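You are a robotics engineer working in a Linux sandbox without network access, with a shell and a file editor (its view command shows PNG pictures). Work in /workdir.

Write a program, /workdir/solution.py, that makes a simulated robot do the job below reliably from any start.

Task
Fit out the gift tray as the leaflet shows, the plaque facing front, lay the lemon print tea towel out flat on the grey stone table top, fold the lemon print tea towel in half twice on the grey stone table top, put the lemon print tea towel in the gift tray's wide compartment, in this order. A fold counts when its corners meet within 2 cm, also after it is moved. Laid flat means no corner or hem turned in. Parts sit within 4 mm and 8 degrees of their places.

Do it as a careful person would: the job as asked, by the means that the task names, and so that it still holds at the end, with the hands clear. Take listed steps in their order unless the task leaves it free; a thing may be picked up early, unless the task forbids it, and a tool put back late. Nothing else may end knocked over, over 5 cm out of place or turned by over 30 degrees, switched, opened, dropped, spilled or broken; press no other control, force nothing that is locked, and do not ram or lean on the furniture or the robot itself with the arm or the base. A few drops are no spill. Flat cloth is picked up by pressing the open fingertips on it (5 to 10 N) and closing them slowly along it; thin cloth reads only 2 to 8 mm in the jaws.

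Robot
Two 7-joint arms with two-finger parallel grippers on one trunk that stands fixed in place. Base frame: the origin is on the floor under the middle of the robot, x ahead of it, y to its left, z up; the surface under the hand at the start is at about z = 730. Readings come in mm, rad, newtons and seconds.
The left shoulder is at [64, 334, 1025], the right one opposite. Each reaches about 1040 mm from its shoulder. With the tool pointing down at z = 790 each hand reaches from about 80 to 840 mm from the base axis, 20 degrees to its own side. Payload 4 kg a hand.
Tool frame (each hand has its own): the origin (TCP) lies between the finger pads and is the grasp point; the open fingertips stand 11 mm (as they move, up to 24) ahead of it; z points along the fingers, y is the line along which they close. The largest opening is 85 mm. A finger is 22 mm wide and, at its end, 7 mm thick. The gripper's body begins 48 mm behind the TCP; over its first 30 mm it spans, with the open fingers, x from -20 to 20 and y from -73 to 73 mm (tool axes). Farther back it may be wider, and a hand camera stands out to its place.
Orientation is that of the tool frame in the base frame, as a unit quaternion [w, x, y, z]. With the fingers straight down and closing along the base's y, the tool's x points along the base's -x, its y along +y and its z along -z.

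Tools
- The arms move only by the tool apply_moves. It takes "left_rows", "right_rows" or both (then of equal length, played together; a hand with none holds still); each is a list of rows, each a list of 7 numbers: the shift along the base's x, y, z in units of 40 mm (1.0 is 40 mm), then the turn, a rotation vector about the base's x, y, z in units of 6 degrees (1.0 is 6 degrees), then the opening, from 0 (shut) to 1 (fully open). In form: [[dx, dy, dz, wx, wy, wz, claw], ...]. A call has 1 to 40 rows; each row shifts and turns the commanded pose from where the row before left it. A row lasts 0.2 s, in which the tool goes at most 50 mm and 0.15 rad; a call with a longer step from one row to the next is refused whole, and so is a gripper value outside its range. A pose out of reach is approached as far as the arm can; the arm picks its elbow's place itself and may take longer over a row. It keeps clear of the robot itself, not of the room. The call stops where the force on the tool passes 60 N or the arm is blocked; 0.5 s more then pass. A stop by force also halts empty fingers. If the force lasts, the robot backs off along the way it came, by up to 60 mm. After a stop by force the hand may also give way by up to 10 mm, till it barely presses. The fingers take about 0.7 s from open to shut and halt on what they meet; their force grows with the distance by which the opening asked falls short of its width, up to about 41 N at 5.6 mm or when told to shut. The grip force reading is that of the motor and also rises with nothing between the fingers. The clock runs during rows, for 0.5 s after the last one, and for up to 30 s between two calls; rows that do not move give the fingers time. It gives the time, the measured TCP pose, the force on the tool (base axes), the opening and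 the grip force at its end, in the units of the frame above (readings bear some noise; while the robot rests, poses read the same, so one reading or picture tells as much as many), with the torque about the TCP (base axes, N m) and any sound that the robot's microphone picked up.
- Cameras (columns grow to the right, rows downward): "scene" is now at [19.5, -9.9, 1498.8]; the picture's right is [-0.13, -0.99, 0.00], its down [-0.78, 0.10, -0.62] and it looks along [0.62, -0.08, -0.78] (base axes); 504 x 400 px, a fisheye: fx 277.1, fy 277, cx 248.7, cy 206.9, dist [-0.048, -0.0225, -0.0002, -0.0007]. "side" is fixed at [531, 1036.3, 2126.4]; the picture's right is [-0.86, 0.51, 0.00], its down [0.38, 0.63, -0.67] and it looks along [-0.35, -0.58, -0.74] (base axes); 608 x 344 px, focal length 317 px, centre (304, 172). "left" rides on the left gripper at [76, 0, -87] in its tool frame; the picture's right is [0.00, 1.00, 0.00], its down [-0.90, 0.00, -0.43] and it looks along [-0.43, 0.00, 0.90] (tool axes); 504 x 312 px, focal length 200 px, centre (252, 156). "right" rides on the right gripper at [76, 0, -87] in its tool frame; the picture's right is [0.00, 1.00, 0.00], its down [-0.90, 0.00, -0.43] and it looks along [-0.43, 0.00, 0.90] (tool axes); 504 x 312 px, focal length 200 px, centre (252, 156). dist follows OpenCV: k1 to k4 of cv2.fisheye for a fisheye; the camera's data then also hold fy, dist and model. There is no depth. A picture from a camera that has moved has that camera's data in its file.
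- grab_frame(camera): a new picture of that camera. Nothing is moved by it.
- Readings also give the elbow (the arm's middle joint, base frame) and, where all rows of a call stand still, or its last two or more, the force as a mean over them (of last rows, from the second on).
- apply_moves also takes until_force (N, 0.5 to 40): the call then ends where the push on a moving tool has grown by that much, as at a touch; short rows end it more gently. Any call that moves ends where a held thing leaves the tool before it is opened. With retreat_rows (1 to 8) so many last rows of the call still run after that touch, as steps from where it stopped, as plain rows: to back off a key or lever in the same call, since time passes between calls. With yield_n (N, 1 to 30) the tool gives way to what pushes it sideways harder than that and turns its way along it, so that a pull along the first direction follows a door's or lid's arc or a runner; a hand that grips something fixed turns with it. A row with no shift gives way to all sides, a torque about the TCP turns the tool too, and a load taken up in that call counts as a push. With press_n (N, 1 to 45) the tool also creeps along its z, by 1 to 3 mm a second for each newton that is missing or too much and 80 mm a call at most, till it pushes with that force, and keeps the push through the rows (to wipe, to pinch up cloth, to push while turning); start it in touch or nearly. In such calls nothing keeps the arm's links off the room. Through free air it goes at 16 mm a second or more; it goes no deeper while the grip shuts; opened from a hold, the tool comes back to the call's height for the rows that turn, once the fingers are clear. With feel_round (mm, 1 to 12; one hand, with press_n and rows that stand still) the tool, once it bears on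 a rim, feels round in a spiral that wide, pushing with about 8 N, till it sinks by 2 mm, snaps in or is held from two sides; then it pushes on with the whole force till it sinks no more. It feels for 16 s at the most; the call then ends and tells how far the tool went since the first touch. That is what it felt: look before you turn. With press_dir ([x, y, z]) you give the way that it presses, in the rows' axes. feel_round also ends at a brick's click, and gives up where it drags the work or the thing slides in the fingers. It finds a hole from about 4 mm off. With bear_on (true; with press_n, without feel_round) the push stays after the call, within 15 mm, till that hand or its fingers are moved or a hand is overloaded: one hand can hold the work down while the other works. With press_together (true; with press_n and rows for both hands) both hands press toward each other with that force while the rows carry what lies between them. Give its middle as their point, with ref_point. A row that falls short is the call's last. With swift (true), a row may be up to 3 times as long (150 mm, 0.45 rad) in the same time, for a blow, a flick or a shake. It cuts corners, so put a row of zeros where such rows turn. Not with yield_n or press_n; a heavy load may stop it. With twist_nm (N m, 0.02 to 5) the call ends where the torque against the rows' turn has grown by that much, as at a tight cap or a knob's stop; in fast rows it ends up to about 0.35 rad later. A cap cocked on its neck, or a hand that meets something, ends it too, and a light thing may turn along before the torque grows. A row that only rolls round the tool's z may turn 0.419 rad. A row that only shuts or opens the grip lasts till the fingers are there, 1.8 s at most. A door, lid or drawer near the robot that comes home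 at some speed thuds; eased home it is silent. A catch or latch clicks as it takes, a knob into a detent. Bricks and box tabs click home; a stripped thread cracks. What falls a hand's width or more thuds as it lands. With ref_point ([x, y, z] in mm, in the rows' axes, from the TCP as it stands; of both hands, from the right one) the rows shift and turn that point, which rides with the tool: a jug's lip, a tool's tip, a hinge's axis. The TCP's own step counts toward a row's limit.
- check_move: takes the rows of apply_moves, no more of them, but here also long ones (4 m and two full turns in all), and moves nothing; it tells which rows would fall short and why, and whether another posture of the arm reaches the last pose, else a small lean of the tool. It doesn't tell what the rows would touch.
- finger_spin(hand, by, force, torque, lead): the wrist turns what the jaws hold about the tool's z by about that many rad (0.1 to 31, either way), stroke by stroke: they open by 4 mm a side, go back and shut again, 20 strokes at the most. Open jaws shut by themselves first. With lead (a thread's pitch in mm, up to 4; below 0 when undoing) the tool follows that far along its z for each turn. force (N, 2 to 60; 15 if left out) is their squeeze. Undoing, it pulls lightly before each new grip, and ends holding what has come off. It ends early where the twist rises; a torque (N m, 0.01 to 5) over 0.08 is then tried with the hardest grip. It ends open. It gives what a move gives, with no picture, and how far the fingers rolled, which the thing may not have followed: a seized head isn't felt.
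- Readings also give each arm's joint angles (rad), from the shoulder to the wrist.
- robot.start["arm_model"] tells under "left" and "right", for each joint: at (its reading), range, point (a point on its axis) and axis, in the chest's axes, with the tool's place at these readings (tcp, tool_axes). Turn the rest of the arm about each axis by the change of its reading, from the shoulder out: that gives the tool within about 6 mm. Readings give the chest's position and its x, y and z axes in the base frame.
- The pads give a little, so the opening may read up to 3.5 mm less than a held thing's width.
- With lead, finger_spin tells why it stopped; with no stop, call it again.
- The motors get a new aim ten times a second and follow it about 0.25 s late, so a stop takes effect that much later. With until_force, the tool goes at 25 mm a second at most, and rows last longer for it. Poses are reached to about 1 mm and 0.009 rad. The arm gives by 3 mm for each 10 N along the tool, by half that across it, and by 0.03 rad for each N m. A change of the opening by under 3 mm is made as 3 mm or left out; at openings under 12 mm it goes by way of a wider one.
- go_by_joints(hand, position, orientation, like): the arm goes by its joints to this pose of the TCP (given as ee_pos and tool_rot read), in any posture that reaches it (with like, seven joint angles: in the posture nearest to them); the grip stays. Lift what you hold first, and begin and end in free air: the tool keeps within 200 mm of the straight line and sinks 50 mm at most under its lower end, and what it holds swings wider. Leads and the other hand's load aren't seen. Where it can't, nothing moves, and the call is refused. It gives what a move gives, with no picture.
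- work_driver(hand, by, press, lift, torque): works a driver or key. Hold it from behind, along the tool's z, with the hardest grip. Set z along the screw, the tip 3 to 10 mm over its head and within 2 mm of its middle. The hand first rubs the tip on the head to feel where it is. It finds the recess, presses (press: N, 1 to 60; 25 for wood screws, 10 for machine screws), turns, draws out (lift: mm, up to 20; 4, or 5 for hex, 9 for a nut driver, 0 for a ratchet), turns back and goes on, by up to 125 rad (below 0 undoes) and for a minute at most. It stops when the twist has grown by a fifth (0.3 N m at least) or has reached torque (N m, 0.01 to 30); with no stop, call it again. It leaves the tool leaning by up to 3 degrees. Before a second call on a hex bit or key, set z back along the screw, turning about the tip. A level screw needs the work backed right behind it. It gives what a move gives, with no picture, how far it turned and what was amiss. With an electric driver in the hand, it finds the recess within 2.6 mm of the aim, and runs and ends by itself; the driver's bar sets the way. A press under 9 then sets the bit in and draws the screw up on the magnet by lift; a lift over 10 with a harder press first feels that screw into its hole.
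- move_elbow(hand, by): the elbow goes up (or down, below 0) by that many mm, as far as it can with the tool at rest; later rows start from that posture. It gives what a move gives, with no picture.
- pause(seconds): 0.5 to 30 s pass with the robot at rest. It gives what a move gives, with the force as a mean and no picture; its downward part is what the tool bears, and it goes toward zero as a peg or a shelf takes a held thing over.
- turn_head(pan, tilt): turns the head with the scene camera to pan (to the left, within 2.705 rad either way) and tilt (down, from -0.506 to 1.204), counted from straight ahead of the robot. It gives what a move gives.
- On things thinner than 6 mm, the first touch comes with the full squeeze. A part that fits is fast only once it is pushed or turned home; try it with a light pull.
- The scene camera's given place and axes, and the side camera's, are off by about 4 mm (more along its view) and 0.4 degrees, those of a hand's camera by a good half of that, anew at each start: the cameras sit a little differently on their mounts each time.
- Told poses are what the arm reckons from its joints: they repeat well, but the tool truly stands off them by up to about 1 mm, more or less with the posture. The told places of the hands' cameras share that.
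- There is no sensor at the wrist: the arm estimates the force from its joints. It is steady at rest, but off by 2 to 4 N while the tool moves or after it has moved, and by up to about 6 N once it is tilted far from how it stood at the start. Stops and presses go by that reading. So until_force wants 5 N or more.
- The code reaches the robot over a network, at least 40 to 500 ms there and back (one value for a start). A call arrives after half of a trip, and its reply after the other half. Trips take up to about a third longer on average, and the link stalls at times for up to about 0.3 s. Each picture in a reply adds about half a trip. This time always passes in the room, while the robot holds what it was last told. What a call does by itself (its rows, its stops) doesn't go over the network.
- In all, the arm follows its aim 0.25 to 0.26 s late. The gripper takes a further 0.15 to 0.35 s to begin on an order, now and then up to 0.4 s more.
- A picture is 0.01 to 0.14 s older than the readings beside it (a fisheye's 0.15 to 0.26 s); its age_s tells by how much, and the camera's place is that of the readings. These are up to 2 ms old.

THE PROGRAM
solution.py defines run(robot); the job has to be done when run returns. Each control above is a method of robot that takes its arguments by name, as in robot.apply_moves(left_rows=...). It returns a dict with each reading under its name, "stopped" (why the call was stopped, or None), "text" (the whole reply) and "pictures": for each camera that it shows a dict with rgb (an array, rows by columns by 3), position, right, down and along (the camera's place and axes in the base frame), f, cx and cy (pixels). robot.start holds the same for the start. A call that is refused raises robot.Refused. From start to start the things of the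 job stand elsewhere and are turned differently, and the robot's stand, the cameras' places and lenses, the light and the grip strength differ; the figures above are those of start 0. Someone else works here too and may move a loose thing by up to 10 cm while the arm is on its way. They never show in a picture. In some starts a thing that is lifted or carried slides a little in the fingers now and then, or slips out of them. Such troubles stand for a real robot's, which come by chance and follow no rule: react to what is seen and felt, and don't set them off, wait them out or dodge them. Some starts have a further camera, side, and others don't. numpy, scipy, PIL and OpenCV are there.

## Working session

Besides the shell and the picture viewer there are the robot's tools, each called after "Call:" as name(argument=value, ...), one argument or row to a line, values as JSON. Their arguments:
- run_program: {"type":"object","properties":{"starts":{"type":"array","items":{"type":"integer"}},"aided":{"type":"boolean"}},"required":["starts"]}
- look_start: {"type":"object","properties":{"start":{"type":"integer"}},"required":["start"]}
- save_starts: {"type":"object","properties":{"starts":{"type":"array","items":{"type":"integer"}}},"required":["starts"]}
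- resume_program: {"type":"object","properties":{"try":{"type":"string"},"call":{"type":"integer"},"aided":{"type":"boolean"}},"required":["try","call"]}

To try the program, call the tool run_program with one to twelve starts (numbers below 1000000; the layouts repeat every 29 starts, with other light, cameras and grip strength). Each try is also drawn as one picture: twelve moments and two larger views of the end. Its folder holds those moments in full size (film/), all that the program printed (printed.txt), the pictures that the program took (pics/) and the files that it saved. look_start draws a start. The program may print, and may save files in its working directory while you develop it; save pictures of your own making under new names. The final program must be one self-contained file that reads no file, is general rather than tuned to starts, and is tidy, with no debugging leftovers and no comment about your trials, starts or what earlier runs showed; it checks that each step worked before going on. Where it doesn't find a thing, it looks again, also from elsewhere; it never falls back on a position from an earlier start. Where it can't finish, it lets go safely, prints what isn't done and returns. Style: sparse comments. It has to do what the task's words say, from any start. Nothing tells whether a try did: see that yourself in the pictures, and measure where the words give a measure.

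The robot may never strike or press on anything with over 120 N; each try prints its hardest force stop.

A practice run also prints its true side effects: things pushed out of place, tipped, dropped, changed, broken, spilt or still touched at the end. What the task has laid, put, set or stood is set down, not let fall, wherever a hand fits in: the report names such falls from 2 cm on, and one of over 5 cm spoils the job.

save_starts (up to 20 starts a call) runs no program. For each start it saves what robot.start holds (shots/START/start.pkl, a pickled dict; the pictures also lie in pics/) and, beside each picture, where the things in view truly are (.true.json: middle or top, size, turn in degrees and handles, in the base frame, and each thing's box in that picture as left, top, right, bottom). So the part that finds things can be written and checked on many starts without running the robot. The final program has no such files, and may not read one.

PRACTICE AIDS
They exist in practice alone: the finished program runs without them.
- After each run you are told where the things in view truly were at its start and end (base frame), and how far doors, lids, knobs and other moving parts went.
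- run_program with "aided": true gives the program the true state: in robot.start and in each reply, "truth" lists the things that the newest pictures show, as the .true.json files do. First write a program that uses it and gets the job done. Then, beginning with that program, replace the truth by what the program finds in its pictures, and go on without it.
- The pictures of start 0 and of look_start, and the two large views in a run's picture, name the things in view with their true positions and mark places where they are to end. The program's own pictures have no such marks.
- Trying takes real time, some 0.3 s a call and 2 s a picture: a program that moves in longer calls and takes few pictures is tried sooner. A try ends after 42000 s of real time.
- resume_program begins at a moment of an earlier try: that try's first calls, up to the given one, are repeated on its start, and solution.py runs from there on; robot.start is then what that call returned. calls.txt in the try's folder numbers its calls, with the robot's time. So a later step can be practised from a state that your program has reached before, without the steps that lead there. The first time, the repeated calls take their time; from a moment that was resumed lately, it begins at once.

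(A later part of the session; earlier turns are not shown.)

View /workdir/v/a.png

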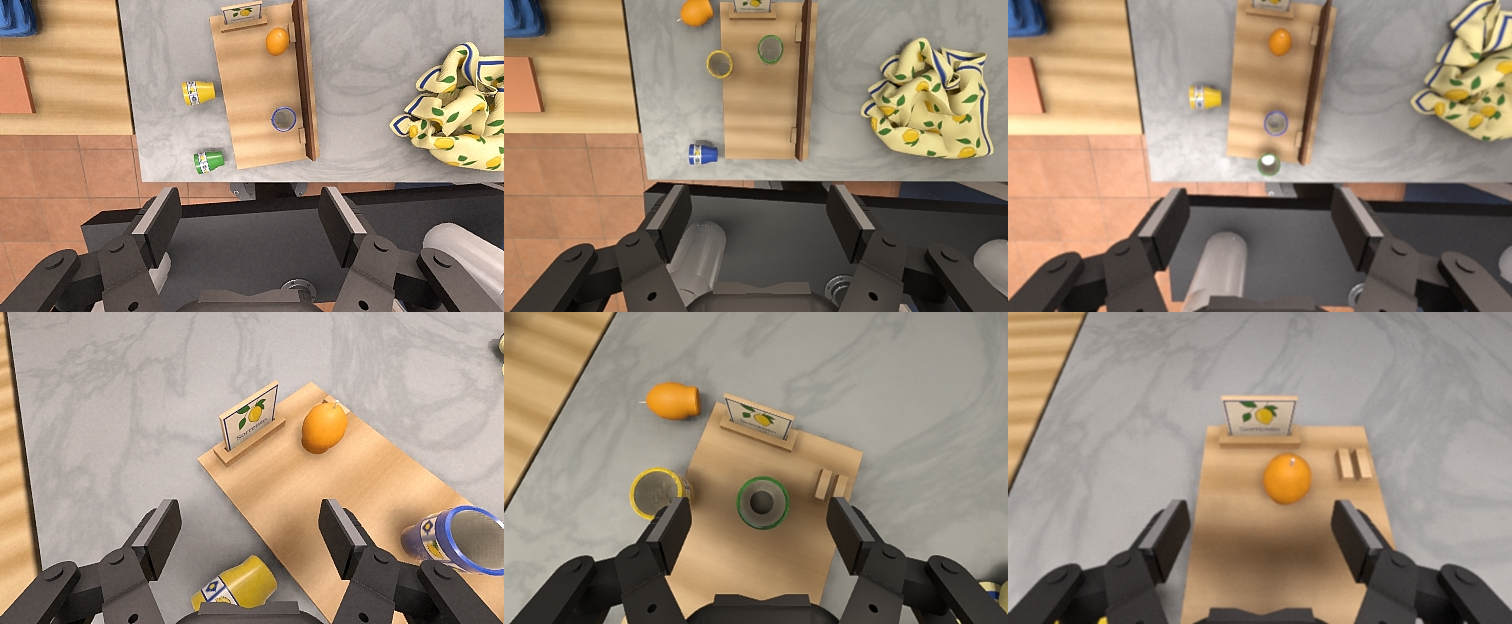

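```bash
cd /workdir && wc -l src/*.py *.py && cat src/a_rig.py src/b_cam.py src/c_arm.py
```

```text
   144 src/a_rig.py
    35 src/b_cam.py
   159 src/c_arm.py
   150 src/d_motion.py
   135 src/e_see.py
    94 src/f_fit.py
   191 src/g_scene.py
   139 src/h_parts.py
   162 src/i_fitter.py
   155 src/t_cloth.py
   358 src/u_towel.py
   103 src/v_fold.py
    29 base0.py
    11 cm.py
    41 dev.py
     5 ed.py
    32 exp_head.py
    56 exp_towel.py
    52 fake.py
    34 iktest.py
     8 lg.py
    11 lg2.py
    45 lib.py
    13 lt.py
    15 mont.py
     7 show.py
  1751 solution.py
     9 summ.py
    10 sv.py
    13 t1.py
    11 t10.py
    20 t11.py
    35 t2.py
    14 t3.py
    23 t4.py
    17 t5.py
     9 t6.py
     7 t7.py
    39 t8.py
     9 t9.py
     7 truth.py
    43 x1.py
    46 x2.py
  4247 total
import numpy as np
import cv2
from scipy import ndimage
from scipy.optimize import least_squares, minimize
from scipy.spatial.transform import Rotation

HANDS = ("left", "right")
JAW = 85.0
CAMERA_AT = np.array([76.0, 0.0, -87.0])
UP = np.array([0.0, 0.0, 1.0])


class Trouble(Exception):
    pass


class Slipped(Trouble):
    pass


def unit(v):
    v = np.asarray(v, float)
    return v / np.maximum(np.linalg.norm(v, axis=-1, keepdims=True), 1e-9)


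def norm(v):
    return float(np.linalg.norm(v))


def wrap(a):
    return (a + 180.0) % 360.0 - 180.0


def heading(v):
    return float(np.degrees(np.arctan2(v[1], v[0])))


def direction(yaw):
    return np.array([np.cos(np.radians(yaw)), np.sin(np.radians(yaw)), 0.0])


def at(p, z):
    return np.array([p[0], p[1], z], float)


def turn(axis, degrees):
    return Rotation.from_rotvec(unit(axis) * np.radians(degrees)).as_matrix()


def rotvec(R):
    return Rotation.from_matrix(R).as_rotvec()


def tool(yaw, pitch=0.0, roll=0.0):
    """Fingers down, camera side toward yaw; pitch swings the fingertips toward the camera side."""
    down = np.diag([1.0, -1.0, -1.0])
    return turn(UP, yaw) @ turn([0, 1, 0], -pitch) @ turn([1, 0, 0], roll) @ down


class Rig:
    """The robot, with its newest readings and the poses that were last commanded."""

    def __init__(self, robot):
        self.robot = robot
        self.now = dict(robot.start)
        self.aim = {h: self.pose(h) for h in HANDS}
        self.claw = {h: float(np.clip(self.width(h) / JAW, 0, 1)) for h in HANDS}

    def call(self, name, **args):
        reply = getattr(self.robot, name)(**args)
        self.now.update(reply)
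        self.reply = reply
        return reply

    def pos(self, h):
        return np.array(self.now[h + "_ee_pos"], float)

    def rot(self, h):
        w, x, y, z = self.now[h + "_tool_rot"]
        return Rotation.from_quat([x, y, z, w]).as_matrix()

    def pose(self, h):
        return self.pos(h), self.rot(h)

    def width(self, h):
        return float(self.now[h + "_gripper_width"])

    def force(self, h):
        return np.array(self.now[h + "_contact_force"], float)

    def joints(self, h):
        return np.array(self.now[h + "_joint angles"], float)

    def play(self, tracks, **options):
        """Plays equally long lists of (position, rotation, claw), one entry a row."""
        n = len(next(iter(tracks.values())))
        for i in range(0, n, 40):
            rows = {}
            for h, track in tracks.items():
                p0, R0 = self.aim[h]
                rows[h + "_rows"] = []
                for p, R, claw in track[i:i + 40]:
                    row = [*((p - p0) / 40), *(np.degrees(rotvec(R @ R0.T)) / 6), np.clip(claw, 0, 1)]
                    rows[h + "_rows"].append([round(float(v), 5) for v in row])
                    p0, R0 = p, R
                self.aim[h], self.claw[h] = (p0, R0), claw
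            reply = self.call("apply_moves", **rows, **options)
            stopped = reply["stopped"] or ("out of reach" if "out of reach" in reply["text"] else None)
            if stopped or "press_n" in options or "yield_n" in options:
                for h in tracks:
                    self.aim[h] = self.pose(h)
            if stopped:
                return stopped
        return None

    def move(self, goals, step=45.0, swing=8.0, **options):
        """Moves one or both hands through equally many waypoints (position, rotation[, claw])."""
        tracks = {h: [] for h in goals}
        last = {h: (*self.aim[h], self.claw[h]) for h in goals}
        for k in range(len(next(iter(goals.values())))):
            legs, n = {}, 1
            for h, way in goals.items():
                p0, R0, c0 = last[h]
                p = p0 if way[k][0] is None else np.asarray(way[k][0], float)
                R = R0 if way[k][1] is None else way[k][1]
                c = way[k][2] if len(way[k]) > 2 else c0
                w = rotvec(R @ R0.T)
                n = max(n, int(np.ceil(norm(p - p0) / step)), int(np.ceil(np.degrees(norm(w)) / swing)))
                legs[h], last[h] = (p0, R0, p, w, c), (p, R, c)
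            for h, (p0, R0, p, w, c) in legs.items():
                for t in np.arange(1, n + 1) / n:
                    tracks[h].append((p0 + t * (p - p0), Rotation.from_rotvec(t * w).as_matrix() @ R0, c))
        return self.play(tracks, **options)

    def go(self, h, p=None, R=None, claw=None, **options):
        return self.move({h: [(p, R, self.claw[h] if claw is None else claw)]}, **options)

    def grip(self, hands, opening, rows=1, **options):
        hands = [hands] if isinstance(hands, str) else hands
        return self.play({h: [(*self.aim[h], c) for c in np.linspace(self.claw[h], opening / JAW, rows + 1)[1:]]
                          for h in hands}, **options)

    def frame(self, camera):
        return self.call("grab_frame", camera=camera)["pictures"][camera]


def project(pic, points):
    """Pixels of base-frame points; far outside the picture for those behind the camera."""
    d = np.asarray(points, float) - pic["position"]
    x, y, z = d @ pic["right"], d @ pic["down"], d @ pic["along"]
    if pic.get("model") == "fisheye":
        r = np.hypot(x, y) + 1e-9
        t = np.arctan2(r, z)
        k = pic["dist"]
        s = t * (1 + k[0] * t ** 2 + k[1] * t ** 4 + k[2] * t ** 6 + k[3] * t ** 8) / r
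        seen = t < 1.05
    else:
        s = 1 / np.maximum(z, 1e-3)
        seen = z > 5
    uv = np.stack([pic["cx"] + pic["f"] * s * x, pic["cy"] + pic.get("fy", pic["f"]) * s * y], -1) - 0.5
    return np.where(seen[..., None], uv, -1e4)


def rays(pic, uv):
    uv = np.asarray(uv, float) + 0.5
    x, y = (uv[..., 0] - pic["cx"]) / pic["f"], (uv[..., 1] - pic["cy"]) / pic.get("fy", pic["f"])
    if pic.get("model") == "fisheye":
        r = np.hypot(x, y) + 1e-9
        k, t = pic["dist"], r
        for _ in range(12):
            t = np.minimum(r / (1 + k[0] * t ** 2 + k[1] * t ** 4 + k[2] * t ** 6 + k[3] * t ** 8), 1.4)
        x, y = x * np.tan(t) / r, y * np.tan(t) / r
    return x[..., None] * pic["right"] + y[..., None] * pic["down"] + pic["along"]


def on_level(pic, uv, z):
    """Where the rays through these pixels meet the level z."""
    d = rays(pic, uv)
    return pic["position"] + d * ((z - pic["position"][2]) / np.minimum(d[..., 2], -1e-3))[..., None]


UPPER_ARM, FOREARM, HAND_LENGTH = 421.0, 314.0, 310.0


class Place:
    """A frame: an origin, a heading, and how far its z is tilted toward that heading."""

    def __init__(self, origin, yaw, tilt=0.0, R=None):
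        self.origin = np.array(origin, float)
        self.R = Rotation.from_euler("ZY", [yaw, tilt], degrees=True).as_matrix() if R is None else R
        self.yaw = float(wrap(heading(self.R[:, 1]) - 90))
        self.tilt = float(np.degrees(np.arccos(np.clip(self.R[2, 2], -1, 1))))

    def inner(self, point, yaw=0.0):
        return Place(self.out(point), self.yaw + yaw)

    def moved(self, change):
        """Shifted along and turned about the base's axes (mm, degrees)."""
        return Place(self.origin + change[:3], 0, R=cv2.Rodrigues(np.radians(change[3:]))[0] @ self.R)

    def out(self, points):
        return np.asarray(points, float) @ self.R.T + self.origin

    def into(self, points):
        return (np.asarray(points, float) - self.origin) @ self.R


def box(place, low, high):
    """Signed distance to a box given in a frame."""
    middle, half = (np.add(low, high)) / 2, (np.subtract(high, low)) / 2

    def distance(points):
        d = np.abs(place.into(points) - middle) - half
        return np.linalg.norm(np.maximum(d, 0), axis=-1) + np.minimum(d.max(-1), 0)
    return distance


def easel(place, low, high, lean):
    """A box whose face toward -y leans back."""
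    block, normal = box(place, low, high), turn([1, 0, 0], -lean) @ [0, -1, 0]
    return lambda points: np.maximum(block(points), (place.into(points) - [0, low[1], 0]) @ normal)


def post(foot, radius, height):
    """Signed distance to an upright cylinder."""
    def distance(points):
        d = points - foot
        d = np.stack([np.hypot(d[..., 0], d[..., 1]) - radius, d[..., 2] - height], -1)
        return np.linalg.norm(np.maximum(d, 0), axis=-1) + np.minimum(d.max(-1), 0)
    return distance


def spheres(middles, radii):
    """Signed distance to a set of spheres."""
    return lambda points: (np.linalg.norm(points[..., None, :] - middles, axis=-1) - radii).min(-1)


def tip_ahead(opening):
    return 11 + 13.5 * np.sqrt(max(1 - (opening / JAW) ** 2.2, 0))


def hand_balls(opening):
    """Spheres (x, y, z, radius) that cover a hand, in its tool frame."""
    w, tip = opening / 2, tip_ahead(opening)
    half = [(x, w + 3.5, tip - z, 3.5) for x in (-7.5, 0, 7.5) for z in (3.5, 11, 19)]
    half += [(x, w + 7, tip - 30, 7) for x in (-6, 6)] + [(x, w + 10, tip - 45, 12) for x in (-7, 7)]
    knuckle = 52 + opening * 0.11
    half += [(x, (w + 10 + knuckle) / 2, tip - 60, 12) for x in (-8, 8)]
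    half += [(x, y, z, 12) for x in (-8, 8) for y in (knuckle, 30) for z in (-60, -78)] + [(58, 26, -160, 20)]
    balls = half + [(x, -y, z, r) for x, y, z, r in half]
    balls += [(0, 0, -66, 18), (0, 0, -105, 39), (0, 0, -135, 40), (78, 0, -100, 22), (55, 0, -115, 18)]
    return np.array(balls + [(0, 0, z, 48) for z in (-170, -205, -240, -275, -310)])


def split(R):
    """The yaw of the camera side and the lean, as a level rotation vector."""
    axis = np.cross(-UP, R[:, 2])
    lean = unit(axis) * np.arctan2(norm(axis), -R[2, 2])
    return heading(Rotation.from_rotvec(-lean).apply(R[:, 0])), lean


def joined(yaw, lean):
    return Rotation.from_rotvec(lean).as_matrix() @ tool(yaw)


class Arm:
    """What one arm can reach with its elbow up."""

    def __init__(self, hand, start):
        points = np.array(start["arm_model"][hand]["point"]) + start["chest position"]
        self.hand, self.shoulder = hand, at(points[0], points[1][2])

    def azimuth(self, p):
        return heading(p - self.shoulder)

    def elbow(self, wrist):
        line = wrist - self.shoulder
        d = np.clip(np.linalg.norm(line, axis=-1, keepdims=True), 120, UPPER_ARM + FOREARM - 0.1)
        along = (d * d + UPPER_ARM ** 2 - FOREARM ** 2) / (2 * d)
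        line = unit(line)
        return self.shoulder + along * line + np.sqrt(UPPER_ARM ** 2 - along ** 2) * unit(UP - line * line[..., 2:])

    def strain(self, p, R):
        """0 for an easy pose; from 1 on, a joint is too near its end. Takes arrays of poses too."""
        angle = lambda a, b: np.degrees(np.arccos(np.clip((a * b).sum(-1), -1, 1)))
        wrist = p - HAND_LENGTH * R[..., 2]
        out = wrist - self.shoulder
        fore, side = unit(wrist - self.elbow(wrist)), unit(np.cross(UP, out))
        hinge = unit(np.cross(fore, R[..., 2]) + 0.1 * side)
        hinge = hinge * np.where((hinge * side).sum(-1, keepdims=True) > 0, 1, -1)
        d, radius = np.linalg.norm(out, axis=-1), np.linalg.norm(out[..., :2], axis=-1)
        return np.max([0 * d, (d - 685) / 35, (315 - d) / 45, (220 - radius) / 70, (angle(fore, R[..., 2]) - 95) / 14,
                       (angle(-hinge, R[..., 1]) - 135) / 28, (angle(hinge, side) - 55) / 35], axis=0)

    def balls(self, p, R, opening):
        hand = hand_balls(opening)
        wrist = p - HAND_LENGTH * R[:, 2]
        elbow = self.elbow(wrist)
        links = np.vstack([np.linspace(wrist, elbow, 6)[1:], np.linspace(elbow, self.shoulder, 7)[1:]])
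        return np.vstack([hand[:, :3] @ R.T + p, links]), np.r_[hand[:, 3], np.full(len(links), 55.0)]

    def eased(self, point, R, ahead=0.0, axis=None, most=76):
        """The pose that puts a point this far ahead of the TCP in its place, leant from R no more than is needed."""
        axis = direction(self.azimuth(point) - 90) if axis is None else axis
        leans = np.arange(-most, most + 1, 2.0)
        Rs = Rotation.from_rotvec(np.radians(leans)[:, None] * axis).as_matrix() @ R
        ps = point - ahead * Rs[..., 2]
        k = np.argmin(np.maximum(self.strain(ps, Rs), 0.5) + np.abs(leans) / 2000)
        return ps[k], Rs[k]

    def bend(self, p, R):
        """Above 0 where the hand is bent down from the forearm."""
        wrist = p - HAND_LENGTH * R[:, 2]
        return np.cross(unit(wrist - self.elbow(wrist)), R[:, 2]) @ direction(self.azimuth(wrist) + 90)

    def between(self, a, b):
        """Poses between a and b that keep the wrist off the shoulder, and its joints off their ends."""
        ends = []
        for p, R in (a, b):
            wrist = p - HAND_LENGTH * R[:, 2]
            yaw, lean = split(turn(UP, -self.azimuth(wrist)) @ R)
            ends.append(np.r_[wrist[:2] - self.shoulder[:2], p[2], lean[:2], yaw, min(norm((wrist - self.shoulder)[:2]), 360)])
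        poses = self.through(ends)
        if len({self.bend(*pose) > 0 for pose in [a, b] + poses}) > 1:
            upright = np.array([1, 1, 1, 0, 1, 1, 1])
            poses = self.through([ends[0], ends[0] * upright, ends[1] * upright, ends[1]])
        return poses

    def through(self, states):
        """Poses through states of wrist x and y, height, sideways and forward lean, yaw, and least radius of the wrist."""
        poses = []
        for a, b in zip(states, states[1:]):
            n = int(max(norm((b - a)[:3]) / 10, norm((b - a)[3:5]) / 0.03, abs(b - a)[5] / 2)) + 1
            for x, y, z, sideways, forward, yaw, least in np.linspace(a, b, n, endpoint=False):
                R = turn(UP, heading((x, y))) @ joined(yaw, (sideways, forward, 0))
                wrist = self.shoulder + unit((x, y, 0)) * max(np.hypot(x, y), least)
                poses.append((at(wrist + HAND_LENGTH * R[:, 2], z), R))
        return poses[1:]
```

```bash
cd /workdir && cat src/d_motion.py src/e_see.py
```

```text
class Mover(Rig):
    """Moves that mind the arms' reach and the room."""

    def __init__(self, robot):
        super().__init__(robot)
        self.arm = {h: Arm(h, robot.start) for h in HANDS}
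        self.table = None
        self.solids = {}
        self.load = {}

    def floor(self):
        return self.table.origin[2]

    def room(self, points, only=None):
        """How far these points of the table lie from the named things, or from all and the table's front edge."""
        gaps = [distance(points) for name in only or self.solids if name != "arm" for distance in self.solids.get(name, [])]
        return np.min(gaps + [self.table.into(points)[..., 0] + 1000 * bool(only)], axis=0)

    def clearance(self, h, p, R, opening, skip=(), load=None):
        points, radii = self.arm[h].balls(p, R, opening)
        if load is not None:
            points, radii = np.vstack([points, load @ R.T + p]), np.r_[radii, np.zeros(len(load))]
        gaps = [(distance(points) - radii).min() for name, group in self.solids.items() if name not in skip
                for distance in group]
        return min(gaps, default=100.0)

    def apart(self, poses):
        (a, ra), (b, rb) = (self.arm[h].balls(*poses[h], 50) for h in HANDS)
        return float((np.linalg.norm(a[:, None] - b[None], axis=-1) - ra[:, None] - rb[None]).min())

    def cost(self, h, p, R, opening, skip=(), rises=(0,), room=12.0):
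        """Infinite for a pose out of reach or in collision; small for an easy one with room around it."""
        strain = max(self.arm[h].strain(p + rise * UP, R) for rise in rises)
        if strain >= 1:
            return np.inf
        gap = min(self.clearance(h, p + rise * UP, R, opening, skip) for rise in rises)
        return np.inf if gap < 1 else strain ** 2 + 3 * max(0, 1 - gap / room) ** 2

    def there(self, h, p, R, mm=6.0, degrees=3.0):
        return norm(self.pos(h) - p) < mm and np.degrees(norm(rotvec(R @ self.rot(h).T))) < degrees

    def raise_elbow(self, h, slack=60.0):
        p, R = self.pose(h)
        top = self.arm[h].elbow(p - HAND_LENGTH * R[:, 2])
        elbow = np.array(self.now[h + "_elbow"])
        if norm(top - elbow) > slack:
            self.call("move_elbow", hand=h, by=float(max(top[2] - elbow[2], 0) + 10))

    def unwind(self, h):
        """Brings a wrist that has rolled over back to its usual side."""
        joints = self.joints(h)
        if abs(joints[4]) < 1.9:
            return
        u, v, z = self.table.into(self.pos(h))
        self.aim[h] = self.pose(h)
        self.move({h: [(self.table.out([u, v, max(z, 200)]), None), (self.table.out([min(u, 300), max(v, -250), max(z, 200)]), None)]})
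        p = self.table.out([200, 250 if h == "left" else -120, 300])
        R = tool(self.arm[h].azimuth(p))
        x, y, z, w = Rotation.from_matrix(R).as_quat()
        try:
            self.call("go_by_joints", hand=h, position=p.tolist(), orientation=[w, x, y, z], like=list(self.robot.start[h + "_joint angles"]))
        except self.robot.Refused:
            raise Trouble(f"the {h} wrist cannot be turned back") from None
        self.aim[h] = self.pose(h)

    def route(self, h, p, R, height):
        p0, R0 = self.aim[h]
        a, b = (at(p0, max(p0[2], height)), R0), (at(p, max(p[2], height)), R)
        fine, kept = self.arm[h].between(a, b) + [b], [a]
        for pose, (q, S) in zip(fine, fine[1:]):
            if norm(q - kept[-1][0]) > 44 or np.degrees(norm(rotvec(S @ kept[-1][1].T))) > 7.9:
                kept.append(pose)
        return [a] + [self.dodged(h, *pose) for pose in kept[1:]] + [b, (np.asarray(p, float), R)]

    def dodged(self, h, p, R):
        """A pose on the way, shifted off the wall and the leaflet as far as is needed."""
        low = [name for name in self.solids if name not in ("room", "leaflet")]
        for shift in sorted(((u, v, 0) for u in range(-120, 61, 20) for v in range(0, 221, 20)), key=norm):
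            q = p + self.table.R @ shift
            if self.clearance(h, q, R, JAW, low, self.load.get(h)) > 18 and (not any(shift) or self.arm[h].strain(q, R) < 1):
                return q, R
        return p, R

    def stages(self, h, way):
        """The elbow drifts sideways as the hand turns, so near a wall the way is cut into short stages."""
        stages, turned = [[]], 0.0
        for (_, before, *_), pose in zip(way[:1] + way, way):
            elbow = self.arm[h].elbow(pose[0] - HAND_LENGTH * pose[1][:, 2])
            turned += np.degrees(norm(rotvec(pose[1] @ before.T)))
            if turned > max(20, (self.room(elbow, ["room"]) - 60) / 1.5):
                stages, turned = stages + [[]], 0.0
            stages[-1].append(pose)
        return stages

    def travel(self, h, p, R, height=0.0, opening=None, step=45.0):
        """Goes to a pose by way of the given height."""
        for attempt in range(3):
            self.unwind(h)
            claw = self.claw[h] if opening is None else opening / JAW
            way = [(q, S, claw) for q, S in self.route(h, p, R, height)]
            for k, stage in enumerate(self.stages(h, [way[0][:2]] + way[1:])):
                if k:
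                    self.raise_elbow(h, 25)
                stopped = self.move({h: stage}, step=step)
                if stopped:
                    break
            if stopped and "left the tool" in stopped:
                raise Slipped(h)
            if self.there(h, p, R):
                return self.raise_elbow(h, 25 if self.room(np.array(self.now[h + "_elbow"]), ["room"]) < 170 else 60)
            self.aim[h] = self.pose(h)
            back = unit(at(self.arm[h].shoulder + [420, 0, 0] - self.pos(h), 0))
            self.go(h, self.pos(h) + 25 * back + [0, 0, 20 if self.pos(h)[2] < 1000 else -20])
            self.raise_elbow(h)
        raise Trouble(f"the {h} hand does not get to {np.round(p)}")

    def touch(self, h, p, force=6.0):
        """Moves toward p till something is met; tells whether it was."""
        stopped = self.go(h, p, until_force=force)
        if stopped and "left the tool" in stopped:
            raise Slipped(h)
        return bool(stopped)

    def view_pose(self, h, target, distance, yaws=None, pitch=15.0):
        """A pose whose camera has the target in the part of the picture that the fingers leave free."""
        arm, best = self.arm[h], (np.inf, None)
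        base = arm.azimuth(target)
        for rank, yaw in enumerate(base + np.arange(-150, 151, 30) if yaws is None else yaws):
            for extra in (0, -15, 15, 30, 45):
                R = tool(yaw, pitch + extra)
                p = target - distance * (R @ unit([-0.22, 0, 1])) - R @ CAMERA_AT
                cost = self.cost(h, p, R, JAW, room=35) + abs(extra) / 25
                cost += np.degrees(norm(rotvec(R @ self.aim[h][1].T))) / 250 if yaws is None else rank / 10
                best = min(best, (cost, (p, R)), key=lambda b: b[0])
        if best[1] is None:
            raise Trouble(f"no view of {np.round(target)} for the {h} hand")
        return best[1]

    def look(self, h, target, distance, yaws=None, pitch=15.0, opening=JAW):
        p, R = self.view_pose(h, np.asarray(target, float), distance, yaws, pitch)
        self.travel(h, p, R, min(p[2], 880), opening)
        return self.frame(h)

    def park(self, h, wide=20):
        arm = self.arm[h]
        u, v, z = self.table.into(at(arm.shoulder + 420 * direction(wide if h == "left" else -wide), 1080))
        p = self.table.out([u, max(v, -440), z])
        self.travel(h, p, tool(arm.azimuth(p)), 880)


class Sheet:
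    """A level grid for pictures drawn from straight above."""

    def __init__(self, place, low, high, step):
        self.place, self.low, self.step = place, np.array(low, float), step
        a, b = np.meshgrid(*(np.arange(low[i], high[i], step) for i in (0, 1)), indexing="ij")
        self.points = place.out(np.stack([a, b, 0 * a], -1))

    def index(self, p):
        return (self.place.into(p)[..., :2] - self.low) / self.step

    def point(self, index):
        flat = np.asarray(index, float) * self.step + self.low
        return self.place.out(np.concatenate([flat, 0 * flat[..., :1]], -1))

    def sample(self, image, p):
        index = self.index(p)
        values = ndimage.map_coordinates(np.asarray(image, np.float32), index.reshape(-1, 2).T, order=1)
        return values.reshape(index.shape[:-1])

    def glare(self, colour):
        return cv2.GaussianBlur(colour[..., 2], (0, 0), 16 / self.step)

    def draw(self, pics, height=0.0):
        """Colours at this height, each from the picture that shows the spot best, and where there are any."""
        points = self.points + height * UP
        colour, best = np.ones(points.shape, np.float32), np.zeros(points.shape[:2])
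        for pic in pics:
            uv = project(pic, points).astype(np.float32)
            line = pic["position"] - points
            far = np.linalg.norm(line, axis=-1)
            worth = cv2.remap(pic["free"], uv[..., 0], uv[..., 1], cv2.INTER_NEAREST) * (line[..., 2] / far) ** 2 / far
            seen = cv2.remap(pic["colour"], uv[..., 0], uv[..., 1], cv2.INTER_CUBIC, borderMode=cv2.BORDER_REPLICATE)
            if len(pics) > 1:
                worth /= 1 + 60 * np.maximum(self.glare(seen) - 1.08, 0)
            colour[worth > best] = seen[worth > best]
            best = np.maximum(best, worth)
        return np.maximum(colour, 0.01), best > 0


def pixels(pic):
    rows, columns = pic["rgb"].shape[:2]
    return np.stack(np.meshgrid(np.arange(columns), np.arange(rows)), -1)


def free_of(pic, points, radii):
    """The pixels that none of these spheres cover."""
    small = rays(pic, pixels(pic)[1::3, 1::3])
    small /= np.linalg.norm(small, axis=-1, keepdims=True)
    line = points - pic["position"]
    far = np.linalg.norm(line, axis=-1)
    outside = far > radii + 12
    reach = np.cos(np.arcsin(radii[outside] / far[outside]))
    free = ~(small @ (line / far[:, None])[outside].T > reach).any(-1)
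    free = cv2.erode(free.astype(np.uint8), np.ones((3, 3)))
    return cv2.resize(free, pic["rgb"].shape[1::-1], interpolation=cv2.INTER_NEAREST)


def grey_of(rgb):
    """The commonest nearly grey colour among these pixels."""
    rgb = rgb[(rgb.min(-1) > 40) & (rgb.max(-1) < 250)].astype(float)
    cast = np.log(rgb[:, [0, 2]] / rgb[:, [1]])
    middle = np.zeros(2)
    for radius in (0.22, 0.12, 0.07, 0.05):
        near = np.linalg.norm(cast - middle, axis=1) < radius
        if near.sum() < 50:
            return np.full(3, 150.0)
        middle = np.median(cast[near], 0)
    return np.median(rgb[near], 0)


def tints(colour, blur=0.0):
    """How light, how much more yellow than blue, and how much more red than green."""
    r, g, b = np.moveaxis(cv2.GaussianBlur(colour, (0, 0), blur) if blur else colour, -1, 0)
    light = (r + g + b) / 3
    return light, ((r + g) / 2 - b) / (light + 0.05), (r - g) / (r + g + 0.1)


def disc(radius):
    r = max(int(round(radius)), 1)
    return cv2.getStructuringElement(cv2.MORPH_ELLIPSE, (2 * r + 1, 2 * r + 1))


def opened(mask, radius):
    return cv2.morphologyEx(mask.astype(np.uint8), cv2.MORPH_OPEN, disc(radius)) > 0


def closed(mask, radius):
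    return cv2.morphologyEx(mask.astype(np.uint8), cv2.MORPH_CLOSE, disc(radius)) > 0


def blobs(mask, least=1):
    """The connected parts of a mask, the largest first."""
    labels, _ = ndimage.label(mask)
    sizes = np.bincount(labels.ravel())[1:]
    return [labels == i + 1 for i in np.argsort(-sizes)[:12] if sizes[i] >= least]


class Seer(Mover):
    """Adds to each picture its colours relative to the table's grey, and what the arms leave free."""

    def __init__(self, robot):
        super().__init__(robot)
        self.grey = {}

    def prepared(self, camera, pic):
        pic = dict(pic)
        for key in ("position", "right", "down", "along"):
            pic[key] = np.array(pic[key], float)
        points, radii = [], []
        for h in HANDS:
            (p, R), hand = self.pose(h), hand_balls(self.width(h))
            hand = hand[(hand[:, 2] > -90) | (h != camera)]
            points.append(hand[:, :3] @ R.T + p)
            radii.append(hand[:, 3] + (2 if h == camera else 8))
            if h != camera:
                joints = [p - HAND_LENGTH * R[:, 2], self.now[h + "_elbow"], self.arm[h].shoulder]
                points += [np.linspace(a, b, 12) for a, b in zip(joints, joints[1:])]
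                radii.append(np.full(24, 58.0))
        pic["free"] = free_of(pic, np.vstack(points), np.concatenate(radii))
        spots = on_level(pic, pixels(pic)[::3, ::3], self.floor())
        bare = (box(self.table, (20, -570, -5), (600, 570, 5))(spots) < 0) & (self.room(spots + UP) > 20)
        rgb = pic["rgb"][::3, ::3][bare & (pic["free"][::3, ::3] > 0)]
        if camera not in self.grey:
            self.grey[camera] = grey_of(rgb)
        colour = rgb / self.grey[camera]
        grey = colour[np.ptp(colour, axis=1) < 0.07 * colour[:, 1], 1]
        level = np.median(grey) if len(grey) > 500 else 1.0
        pic["colour"] = (pic["rgb"] / self.grey[camera] / level).astype(np.float32)
        return pic

    def frame(self, camera):
        return self.prepared(camera, super().frame(camera))
```

```bash
cd /workdir && cat src/f_fit.py src/g_scene.py
```

```text
def sampled(image, uv):
    """Values of an image at pixels; 0 outside it."""
    flat = uv.reshape(-1, 2).astype(np.float32)
    padded = np.resize(flat, (-(-len(flat) // 1024), 1024, 2))
    return cv2.remap(np.asarray(image, np.float32), padded, None, cv2.INTER_LINEAR).ravel()[:len(flat)].reshape(uv.shape[:-1])


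def ramp(value, low, high):
    return np.clip((value - low) / (high - low), 0, 1)


def grid_of(*axes):
    return np.stack(np.meshgrid(*axes, indexing="ij"), -1).reshape(-1, len(axes)).astype(float)


def turns(axis, degrees):
    return Rotation.from_rotvec(np.radians(degrees)[:, None] * np.asarray(axis, float)).as_matrix()


def laid_out(guesses, points):
    """Points as they lie in each of the frames (x, y, yaw)."""
    return points @ turns(UP, guesses[:, 2]).transpose(0, 2, 1) + (guesses * [1, 1, 0])[:, None]


def best_of(score, guesses):
    values = np.concatenate([score(part) for part in np.array_split(guesses, len(guesses) // 1500 + 1)])
    return guesses[values.argmax()]


def climb(score, guess, steps, halvings=4):
    """Pattern search for the highest score; gives the place and the score."""
    moves = grid_of(*[(0, -step, step) for step in steps])
    for _ in range(40):
        values = score(guess + moves)
        guess = guess + moves[values.argmax()]
        if values.argmax() == 0:
            moves, halvings = moves / 2, halvings - 1
            if halvings < 0:
                break
    return guess, float(values.max())


def edge(a, b, normal, count):
    """Probes (point, normal) along a straight edge."""
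    return np.c_[np.linspace(a, b, count), np.tile(unit(normal), (count, 1))]


def rectangle(middle, half, counts, outward=1):
    probes = []
    for axis, sign in ((0, 1), (0, -1), (1, 1), (1, -1)):
        out, along = sign * np.eye(3)[axis], np.eye(3)[1 - axis] * (half[1 - axis] - 2)
        probes.append(edge(middle + out * half[axis] - along, middle + out * half[axis] + along, outward * out, counts[axis]))
    return np.vstack(probes)


def contrast(views, place, probes, reach):
    """Scores frames (x, y, yaw within place) by how the images fall across the probes."""
    sides = np.vstack([probes[:, :3] - reach * probes[:, 3:], probes[:, :3] + reach * probes[:, 3:]])

    def score(guesses):
        points, total = place.out(laid_out(guesses, sides)), 0
        for pic, image in views:
            uv = project(pic, points).reshape(len(guesses), 2, -1, 2)
            values = sampled(image, uv)
            total = total + (np.tanh(3 * (values[:, 0] - values[:, 1])) * sampled(pic["free"], uv).min(1)).mean(1)
        return total / len(views)
    return score


def falls(pic, image, points, normals, reach):
    """Where along each normal the image falls most steeply, and whether it does so clearly and in full view."""
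    steps = np.linspace(-reach, reach, 33)
    uv = project(pic, points[:, None] + steps[:, None] * normals[:, None])
    values = sampled(image, uv)
    fall = -ndimage.gaussian_filter1d(values, 2.0, axis=1, order=1, mode="nearest")
    peak = np.maximum(fall - 0.7 * fall.max(1, keepdims=True), 1e-12) * (abs(np.arange(33) - fall.argmax(1)[:, None]) < 6)
    offsets = peak @ steps / peak.sum(1)
    return offsets, (sampled(pic["free"], uv).min(1) > 0.99) & (fall.max(1) > 0.012) & (abs(offsets) < 0.8 * reach)


def snapped(views, place, probes, reaches):
    """Moves a frame till its probes lie on edges; gives it with each view's edge points and which of them fit."""
    for reach in reaches:
        points, normals = place.out(probes[:, :3]), probes[:, 3:] @ place.R.T
        offsets, clear = map(np.array, zip(*(falls(pic, image, points, normals, reach) for pic, image in views)))
        slope = np.c_[normals[:, :2], np.radians(np.cross(points - place.origin, normals)[:, 2])]
        shift = np.zeros(3)
        for scale in (1, 0.5, 0.25, 0.15, 0.15):
            weight = clear / (1 + ((offsets - slope @ shift) / (scale * reach)) ** 2) ** 2
            shift = np.linalg.solve(slope.T * weight.sum(0) @ slope + 0.3 * np.eye(3), slope.T @ (weight * offsets).sum(0))
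        place = Place(place.origin + at(shift, 0), place.yaw + shift[2])
    return place, points + offsets[..., None] * normals, clear & (abs(offsets - slope @ shift) < 0.25 * reach)


LEVEL = 730.0
TABLE_DEEP, TABLE_HALF = 800.0, 600.0
TABLE_EDGES = np.vstack([edge([0, -560, 0], [0, 560, 0], [-1, 0, 0], 29), edge([30, TABLE_HALF, 0], [700, TABLE_HALF, 0], [0, 1, 0], 16)])
LEAFLET_EDGES = np.vstack([edge([-195, -96, 3], [195, -96, 3], [0, -135, -262], 10),
                           edge([-210, -85, 24], [-210, 20, 228], [-1, 0, 0], 8), edge([210, -85, 24], [210, 20, 228], [1, 0, 0], 6)])
BOARD_HALF, BOARD_TOP = np.array([85.0, 140.0]), 8.0
BOARD_EDGES = rectangle(6 * UP, BOARD_HALF, (22, 14))
TRAY_FLOOR, INSERT_TOP, TRAY_TOP = 6.0, 18.0, 36.0
RINGS = {"blue": (100, -98), "yellow": (100, -40), "green": (100, 18), "orange": (100, 76)}
RING_RADIUS = 23.2
SLOT, GROOVES = (100, 116), (54, 0)
TRAY_EDGES = np.vstack([np.r_[at(ring, INSERT_TOP) + RING_RADIUS * direction(a), -direction(a)]
                        for ring in RINGS.values() for a in range(0, 360, 10)])
HUES = {"blue": (228, 32, 0.25), "green": (115, 40, 0.22), "yellow": (53, 13, 0.46), "orange": (29, 12, 0.66),
        "wood": (27, 14, 0.25)}


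def likeness(colour, name, saturation=None):
    """From 0 to 1: how much each pixel has the named colour."""
    if name == "brown":
        r, g, b = np.moveaxis(np.log(cv2.GaussianBlur(colour, (0, 0), 0.8) + 0.03), -1, 0)
        return ramp(r - g, 0.09, 0.21) * ramp(r - 2 * g + b - 0.06 * np.maximum(r, -1), -0.04, 0.04) * ramp(g - b, -0.04, 0.04)
    hue, width, least = HUES[name]
    least = saturation or least
    hsv = cv2.cvtColor(colour, cv2.COLOR_RGB2HSV)
    return ramp(-abs(wrap(hsv[..., 0] - hue)), -1.2 * width, -0.8 * width) * ramp(hsv[..., 1], least - 0.1, least + 0.1)


def stone(colour):
    light, yellow, red = tints(colour)
    return ramp(-np.hypot(yellow, 3 * red), -0.45, -0.08) * ramp(light, 0.35, 0.8)


def remounted(pic, mount):
    """The picture with its camera shifted (mm) and turned (degrees) in its own axes."""
    axes = np.array([pic["right"], pic["down"], pic["along"]])
    right, down, along = Rotation.from_rotvec(np.radians(mount[3:])).as_matrix() @ axes
    return dict(pic, position=pic["position"] + mount[:3] @ axes, right=right, down=down, along=along)


class Surveyor(Seer):
    """Finds the table and what stands on it."""

    def __init__(self, robot):
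        super().__init__(robot)
        self.table = Place([250, -250, LEVEL], 0)
        self.tray = self.board = None
        self.mount = np.zeros(6)

    def frame(self, camera):
        pic = super().frame(camera)
        return remounted(pic, self.mount) if camera == "right" else pic

    def gaze(self, target):
        line = target - self.robot.start["pictures"]["scene"]["position"]
        self.call("turn_head", pan=float(np.radians(heading(line))), tilt=float(min(np.arctan2(-line[2], norm(line[:2])), 1.2)))
        return self.frame("scene")

    def table_in(self, pics):
        views, base = [(pic, stone(pic["colour"])) for pic in pics], Place(LEVEL * UP, 0)
        guesses = grid_of(np.arange(100, 450, 25), np.arange(-750, 400, 25), np.arange(-21, 22, 3))
        guess = best_of(contrast(views, base, TABLE_EDGES[::2], 35), guesses)
        guess, _ = climb(contrast(views, base, TABLE_EDGES, 16), guess, (12, 12, 1.5), 2)
        place, _, fits = snapped(views, Place(at(guess, LEVEL), guess[2]), TABLE_EDGES, (24, 14))
        return place if min(fits.any(0)[:29].sum(), fits.any(0)[29:].sum()) > 5 else None

    def set_table(self, place):
        """The table stands in a corner of the room; in front of it, the side wall has a door."""
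        self.table = place
        self.solids["room"] = [box(place, (-2000, -1500, -800), (2000, -TABLE_HALF, 2000)),
                               box(place, (-2000, -1500, -800), (-80, 160 - TABLE_HALF, 2000)),
                               box(place, (TABLE_DEEP - 40, -1500, -800), (2000, 2000, 2000))]

    def leaflet_in(self, pics):
        views = [(pic, np.log(np.clip(ndimage.grey_closing(pic["colour"][..., 0], 5), 0.7, 2))) for pic in pics]
        guesses = grid_of(np.arange(420, 721, 20), np.arange(-440, 441, 20), np.arange(-130, -49, 8))
        guess = best_of(contrast(views, self.table, LEAFLET_EDGES, 18), guesses)
        guess, _ = climb(contrast(views, self.table, LEAFLET_EDGES, 14), guess, (8, 8, 3), 1)
        guess, score = climb(contrast(views, self.table, LEAFLET_EDGES, 7), guess, (6, 6, 2), 2)
        return Place(self.table.out(at(guess, 0)), self.table.yaw + guess[2]), score

    def tray_in(self, pic):
        """Looks for the row of coloured rings; a ring with its part in it counts half."""
        middle = on_level(pic, [pic["cx"], 0.75 * pic["cy"]], self.floor())
        sheet = Sheet(Place(middle, 0), (-330, -330), (330, 330), 3)
        colour, seen = sheet.draw([pic], INSERT_TOP)
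        radius = 3 * np.hypot(*np.mgrid[-11:12, -11:12])
        ring, around = abs(radius - 19.5) < 3.5, abs(radius - 29) < 3.5
        maps = [cv2.filter2D(likeness(colour, name, 0.35) * seen, -1, ring / ring.sum() - around / around.sum()) for name in RINGS]
        maps = [np.minimum(m, 0.6) * cv2.filter2D(stone(colour) * seen, -1, around / around.sum()) for m in maps]
        best = (-np.inf,)
        for yaw in range(0, 360, 2):
            shifts = Place([0, 0, 0], yaw).out([at(ring, 0) for ring in RINGS.values()]) / sheet.step
            total = sum(np.roll(m, -np.round(shift[:2]).astype(int), (0, 1)) for m, shift in zip(maps, shifts))
            best = max(best, (total.max(), total.argmax(), yaw))
        return self.tray_near(pic, Place(sheet.point(np.unravel_index(best[1], seen.shape)), best[2]))

    def tray_near(self, pic, place):
        return snapped([(pic, pic["colour"].min(-1))], place, TRAY_EDGES, (7, 5, 4))

    def board_in(self, pic):
        sheet = Sheet(self.table, (5, 15 - TABLE_HALF), (600, TABLE_HALF - 20), 3)
        colour, seen = sheet.draw([pic], BOARD_TOP)
        self.solids.pop("board", None)
        wood = (likeness(colour, "wood") > 0.5) & seen & (self.room(sheet.points + UP, ("tray", "leaflet")) > 60)
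        for blob in blobs(closed(opened(wood, 2), 4), 2000)[:1]:
            views, middle = [(pic, likeness(pic["colour"], "wood"))], Place(sheet.points[blob].mean(0), self.table.yaw)
            guesses = grid_of(np.arange(-42, 43, 7), np.arange(-42, 43, 7), np.arange(-180, 0, 4))
            guess = best_of(contrast(views, middle, BOARD_EDGES[::2], 9), guesses)
            place, _, fits = snapped(views, Place(middle.out(at(guess, 0)), middle.yaw + guess[2]), BOARD_EDGES, (14, 8))
            if fits.mean() > 0.4:
                return place
        return None

    def set_tray(self, place):
        self.tray = place
        blocks = [((-150, -138), (150, 138), TRAY_FLOOR), ((58, -138), (150, 138), INSERT_TOP),
                  ((-150, -138), (-142, 138), TRAY_TOP), ((142, -138), (150, 138), TRAY_TOP),
                  ((-150, -138), (150, -130), TRAY_TOP), ((-150, 130), (150, 138), TRAY_TOP)]
        self.solids["tray"] = [box(place, (*low, -50), (*high, top)) for low, high, top in blocks]

    def set_board(self, place):
        self.board = place
        blocks = [(-BOARD_HALF, BOARD_HALF, BOARD_TOP), ((46, -112), (74, -84), 20), ((46, 84), (74, 112), 20),
                  ((-66, 108), (10, 136), 20)]
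        self.solids["board"] = [box(place, (*low, -50), (*high, top)) for low, high, top in blocks]

    def overview(self, v, u=220):
        yaws = self.table.yaw + np.array([0, 15, -15, 30, -30, 45, -45, 60, -60])
        return self.look("right", self.table.out([u, v, 0]), 400, yaws, 12)

    def find_tray(self):
        for v, u in ((-380, 190), (-300, 300), (0, 220), (380, 220)):
            pic = self.overview(v, u)
            place, _, fits = self.tray_in(pic)
            if fits.mean() > (0.6 if self.tray is None else 0.3):
                self.set_tray(place)
                return pic
        raise Trouble("the tray is not to be seen")

    def find_board(self):
        for v, u in ((370, 150), (280, 280), (0, 220), (-380, 220)):
            pic = self.overview(v, u)
            place = self.board_in(pic)
            if place:
                self.set_board(place)
                return pic
        raise Trouble("the board with the parts is not to be seen")

    def survey(self):
        self.park("left", 55)
        scenes = []
        for pan in (-20, 0, -45):
            scenes.append(self.gaze(at(560 * direction(pan), LEVEL)))
            table = self.table_in(scenes)
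            if table:
                break
        else:
            raise Trouble("the table is not to be seen")
        self.set_table(table)
        pics = [self.find_tray()]
        scenes.append(self.gaze(table.out([400, -150, 0])))
        pics.append(self.find_board())
        scenes.append(self.frame("scene"))
        self.set_table(snapped([(pic, stone(pic["colour"])) for pic in pics], table, TABLE_EDGES, (30, 12, 8))[0])
        self.leaflet = self.leaflet_in(scenes)[0]
        self.solids["leaflet"] = [easel(self.leaflet, (-215, -104, -50), (215, 96, 270), 26)]
        self.calibrate(pics[0])

    def calibrate(self, overview):
        """Learns how the right camera sits on its mount by looking at the rings with the hand turned several ways."""
        p, pics = self.tray.out([45, 0, 125]), [overview]
        yaws = sorted(self.tray.yaw + np.arange(0, 360, 90), key=lambda yaw: wrap(yaw - self.arm["right"].azimuth(p)))
        for yaw in yaws:
            if self.cost("right", p, tool(yaw), JAW) < 2.5:
                self.travel("right", p, tool(yaw))
                pics.append(self.frame("right"))
        marks, rings = [], TRAY_EDGES[:, :3] + RING_RADIUS * TRAY_EDGES[:, 3:]
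        for pic in pics:
            _, points, fits = self.tray_in(pic)
            marks.append((pic, project(pic, points[fits]), rings[fits[0]]))

        def misses(x):
            tray = self.tray.inner(at(x[6:8], 0), x[8])
            spots = [on_level(remounted(pic, x[:6]), uv, self.floor() + INSERT_TOP) - tray.out(ring) for pic, uv, ring in marks]
            return np.r_[np.linalg.norm(np.vstack(spots), axis=1) - RING_RADIUS - x[9], x[:3] / 3, x[3:6] * 3, x[9] * 3]
        x = least_squares(misses, np.zeros(10), loss="soft_l1").x
        self.mount = x[:6]
        self.set_tray(self.tray.inner(at(x[6:8], 0), x[8]))
```

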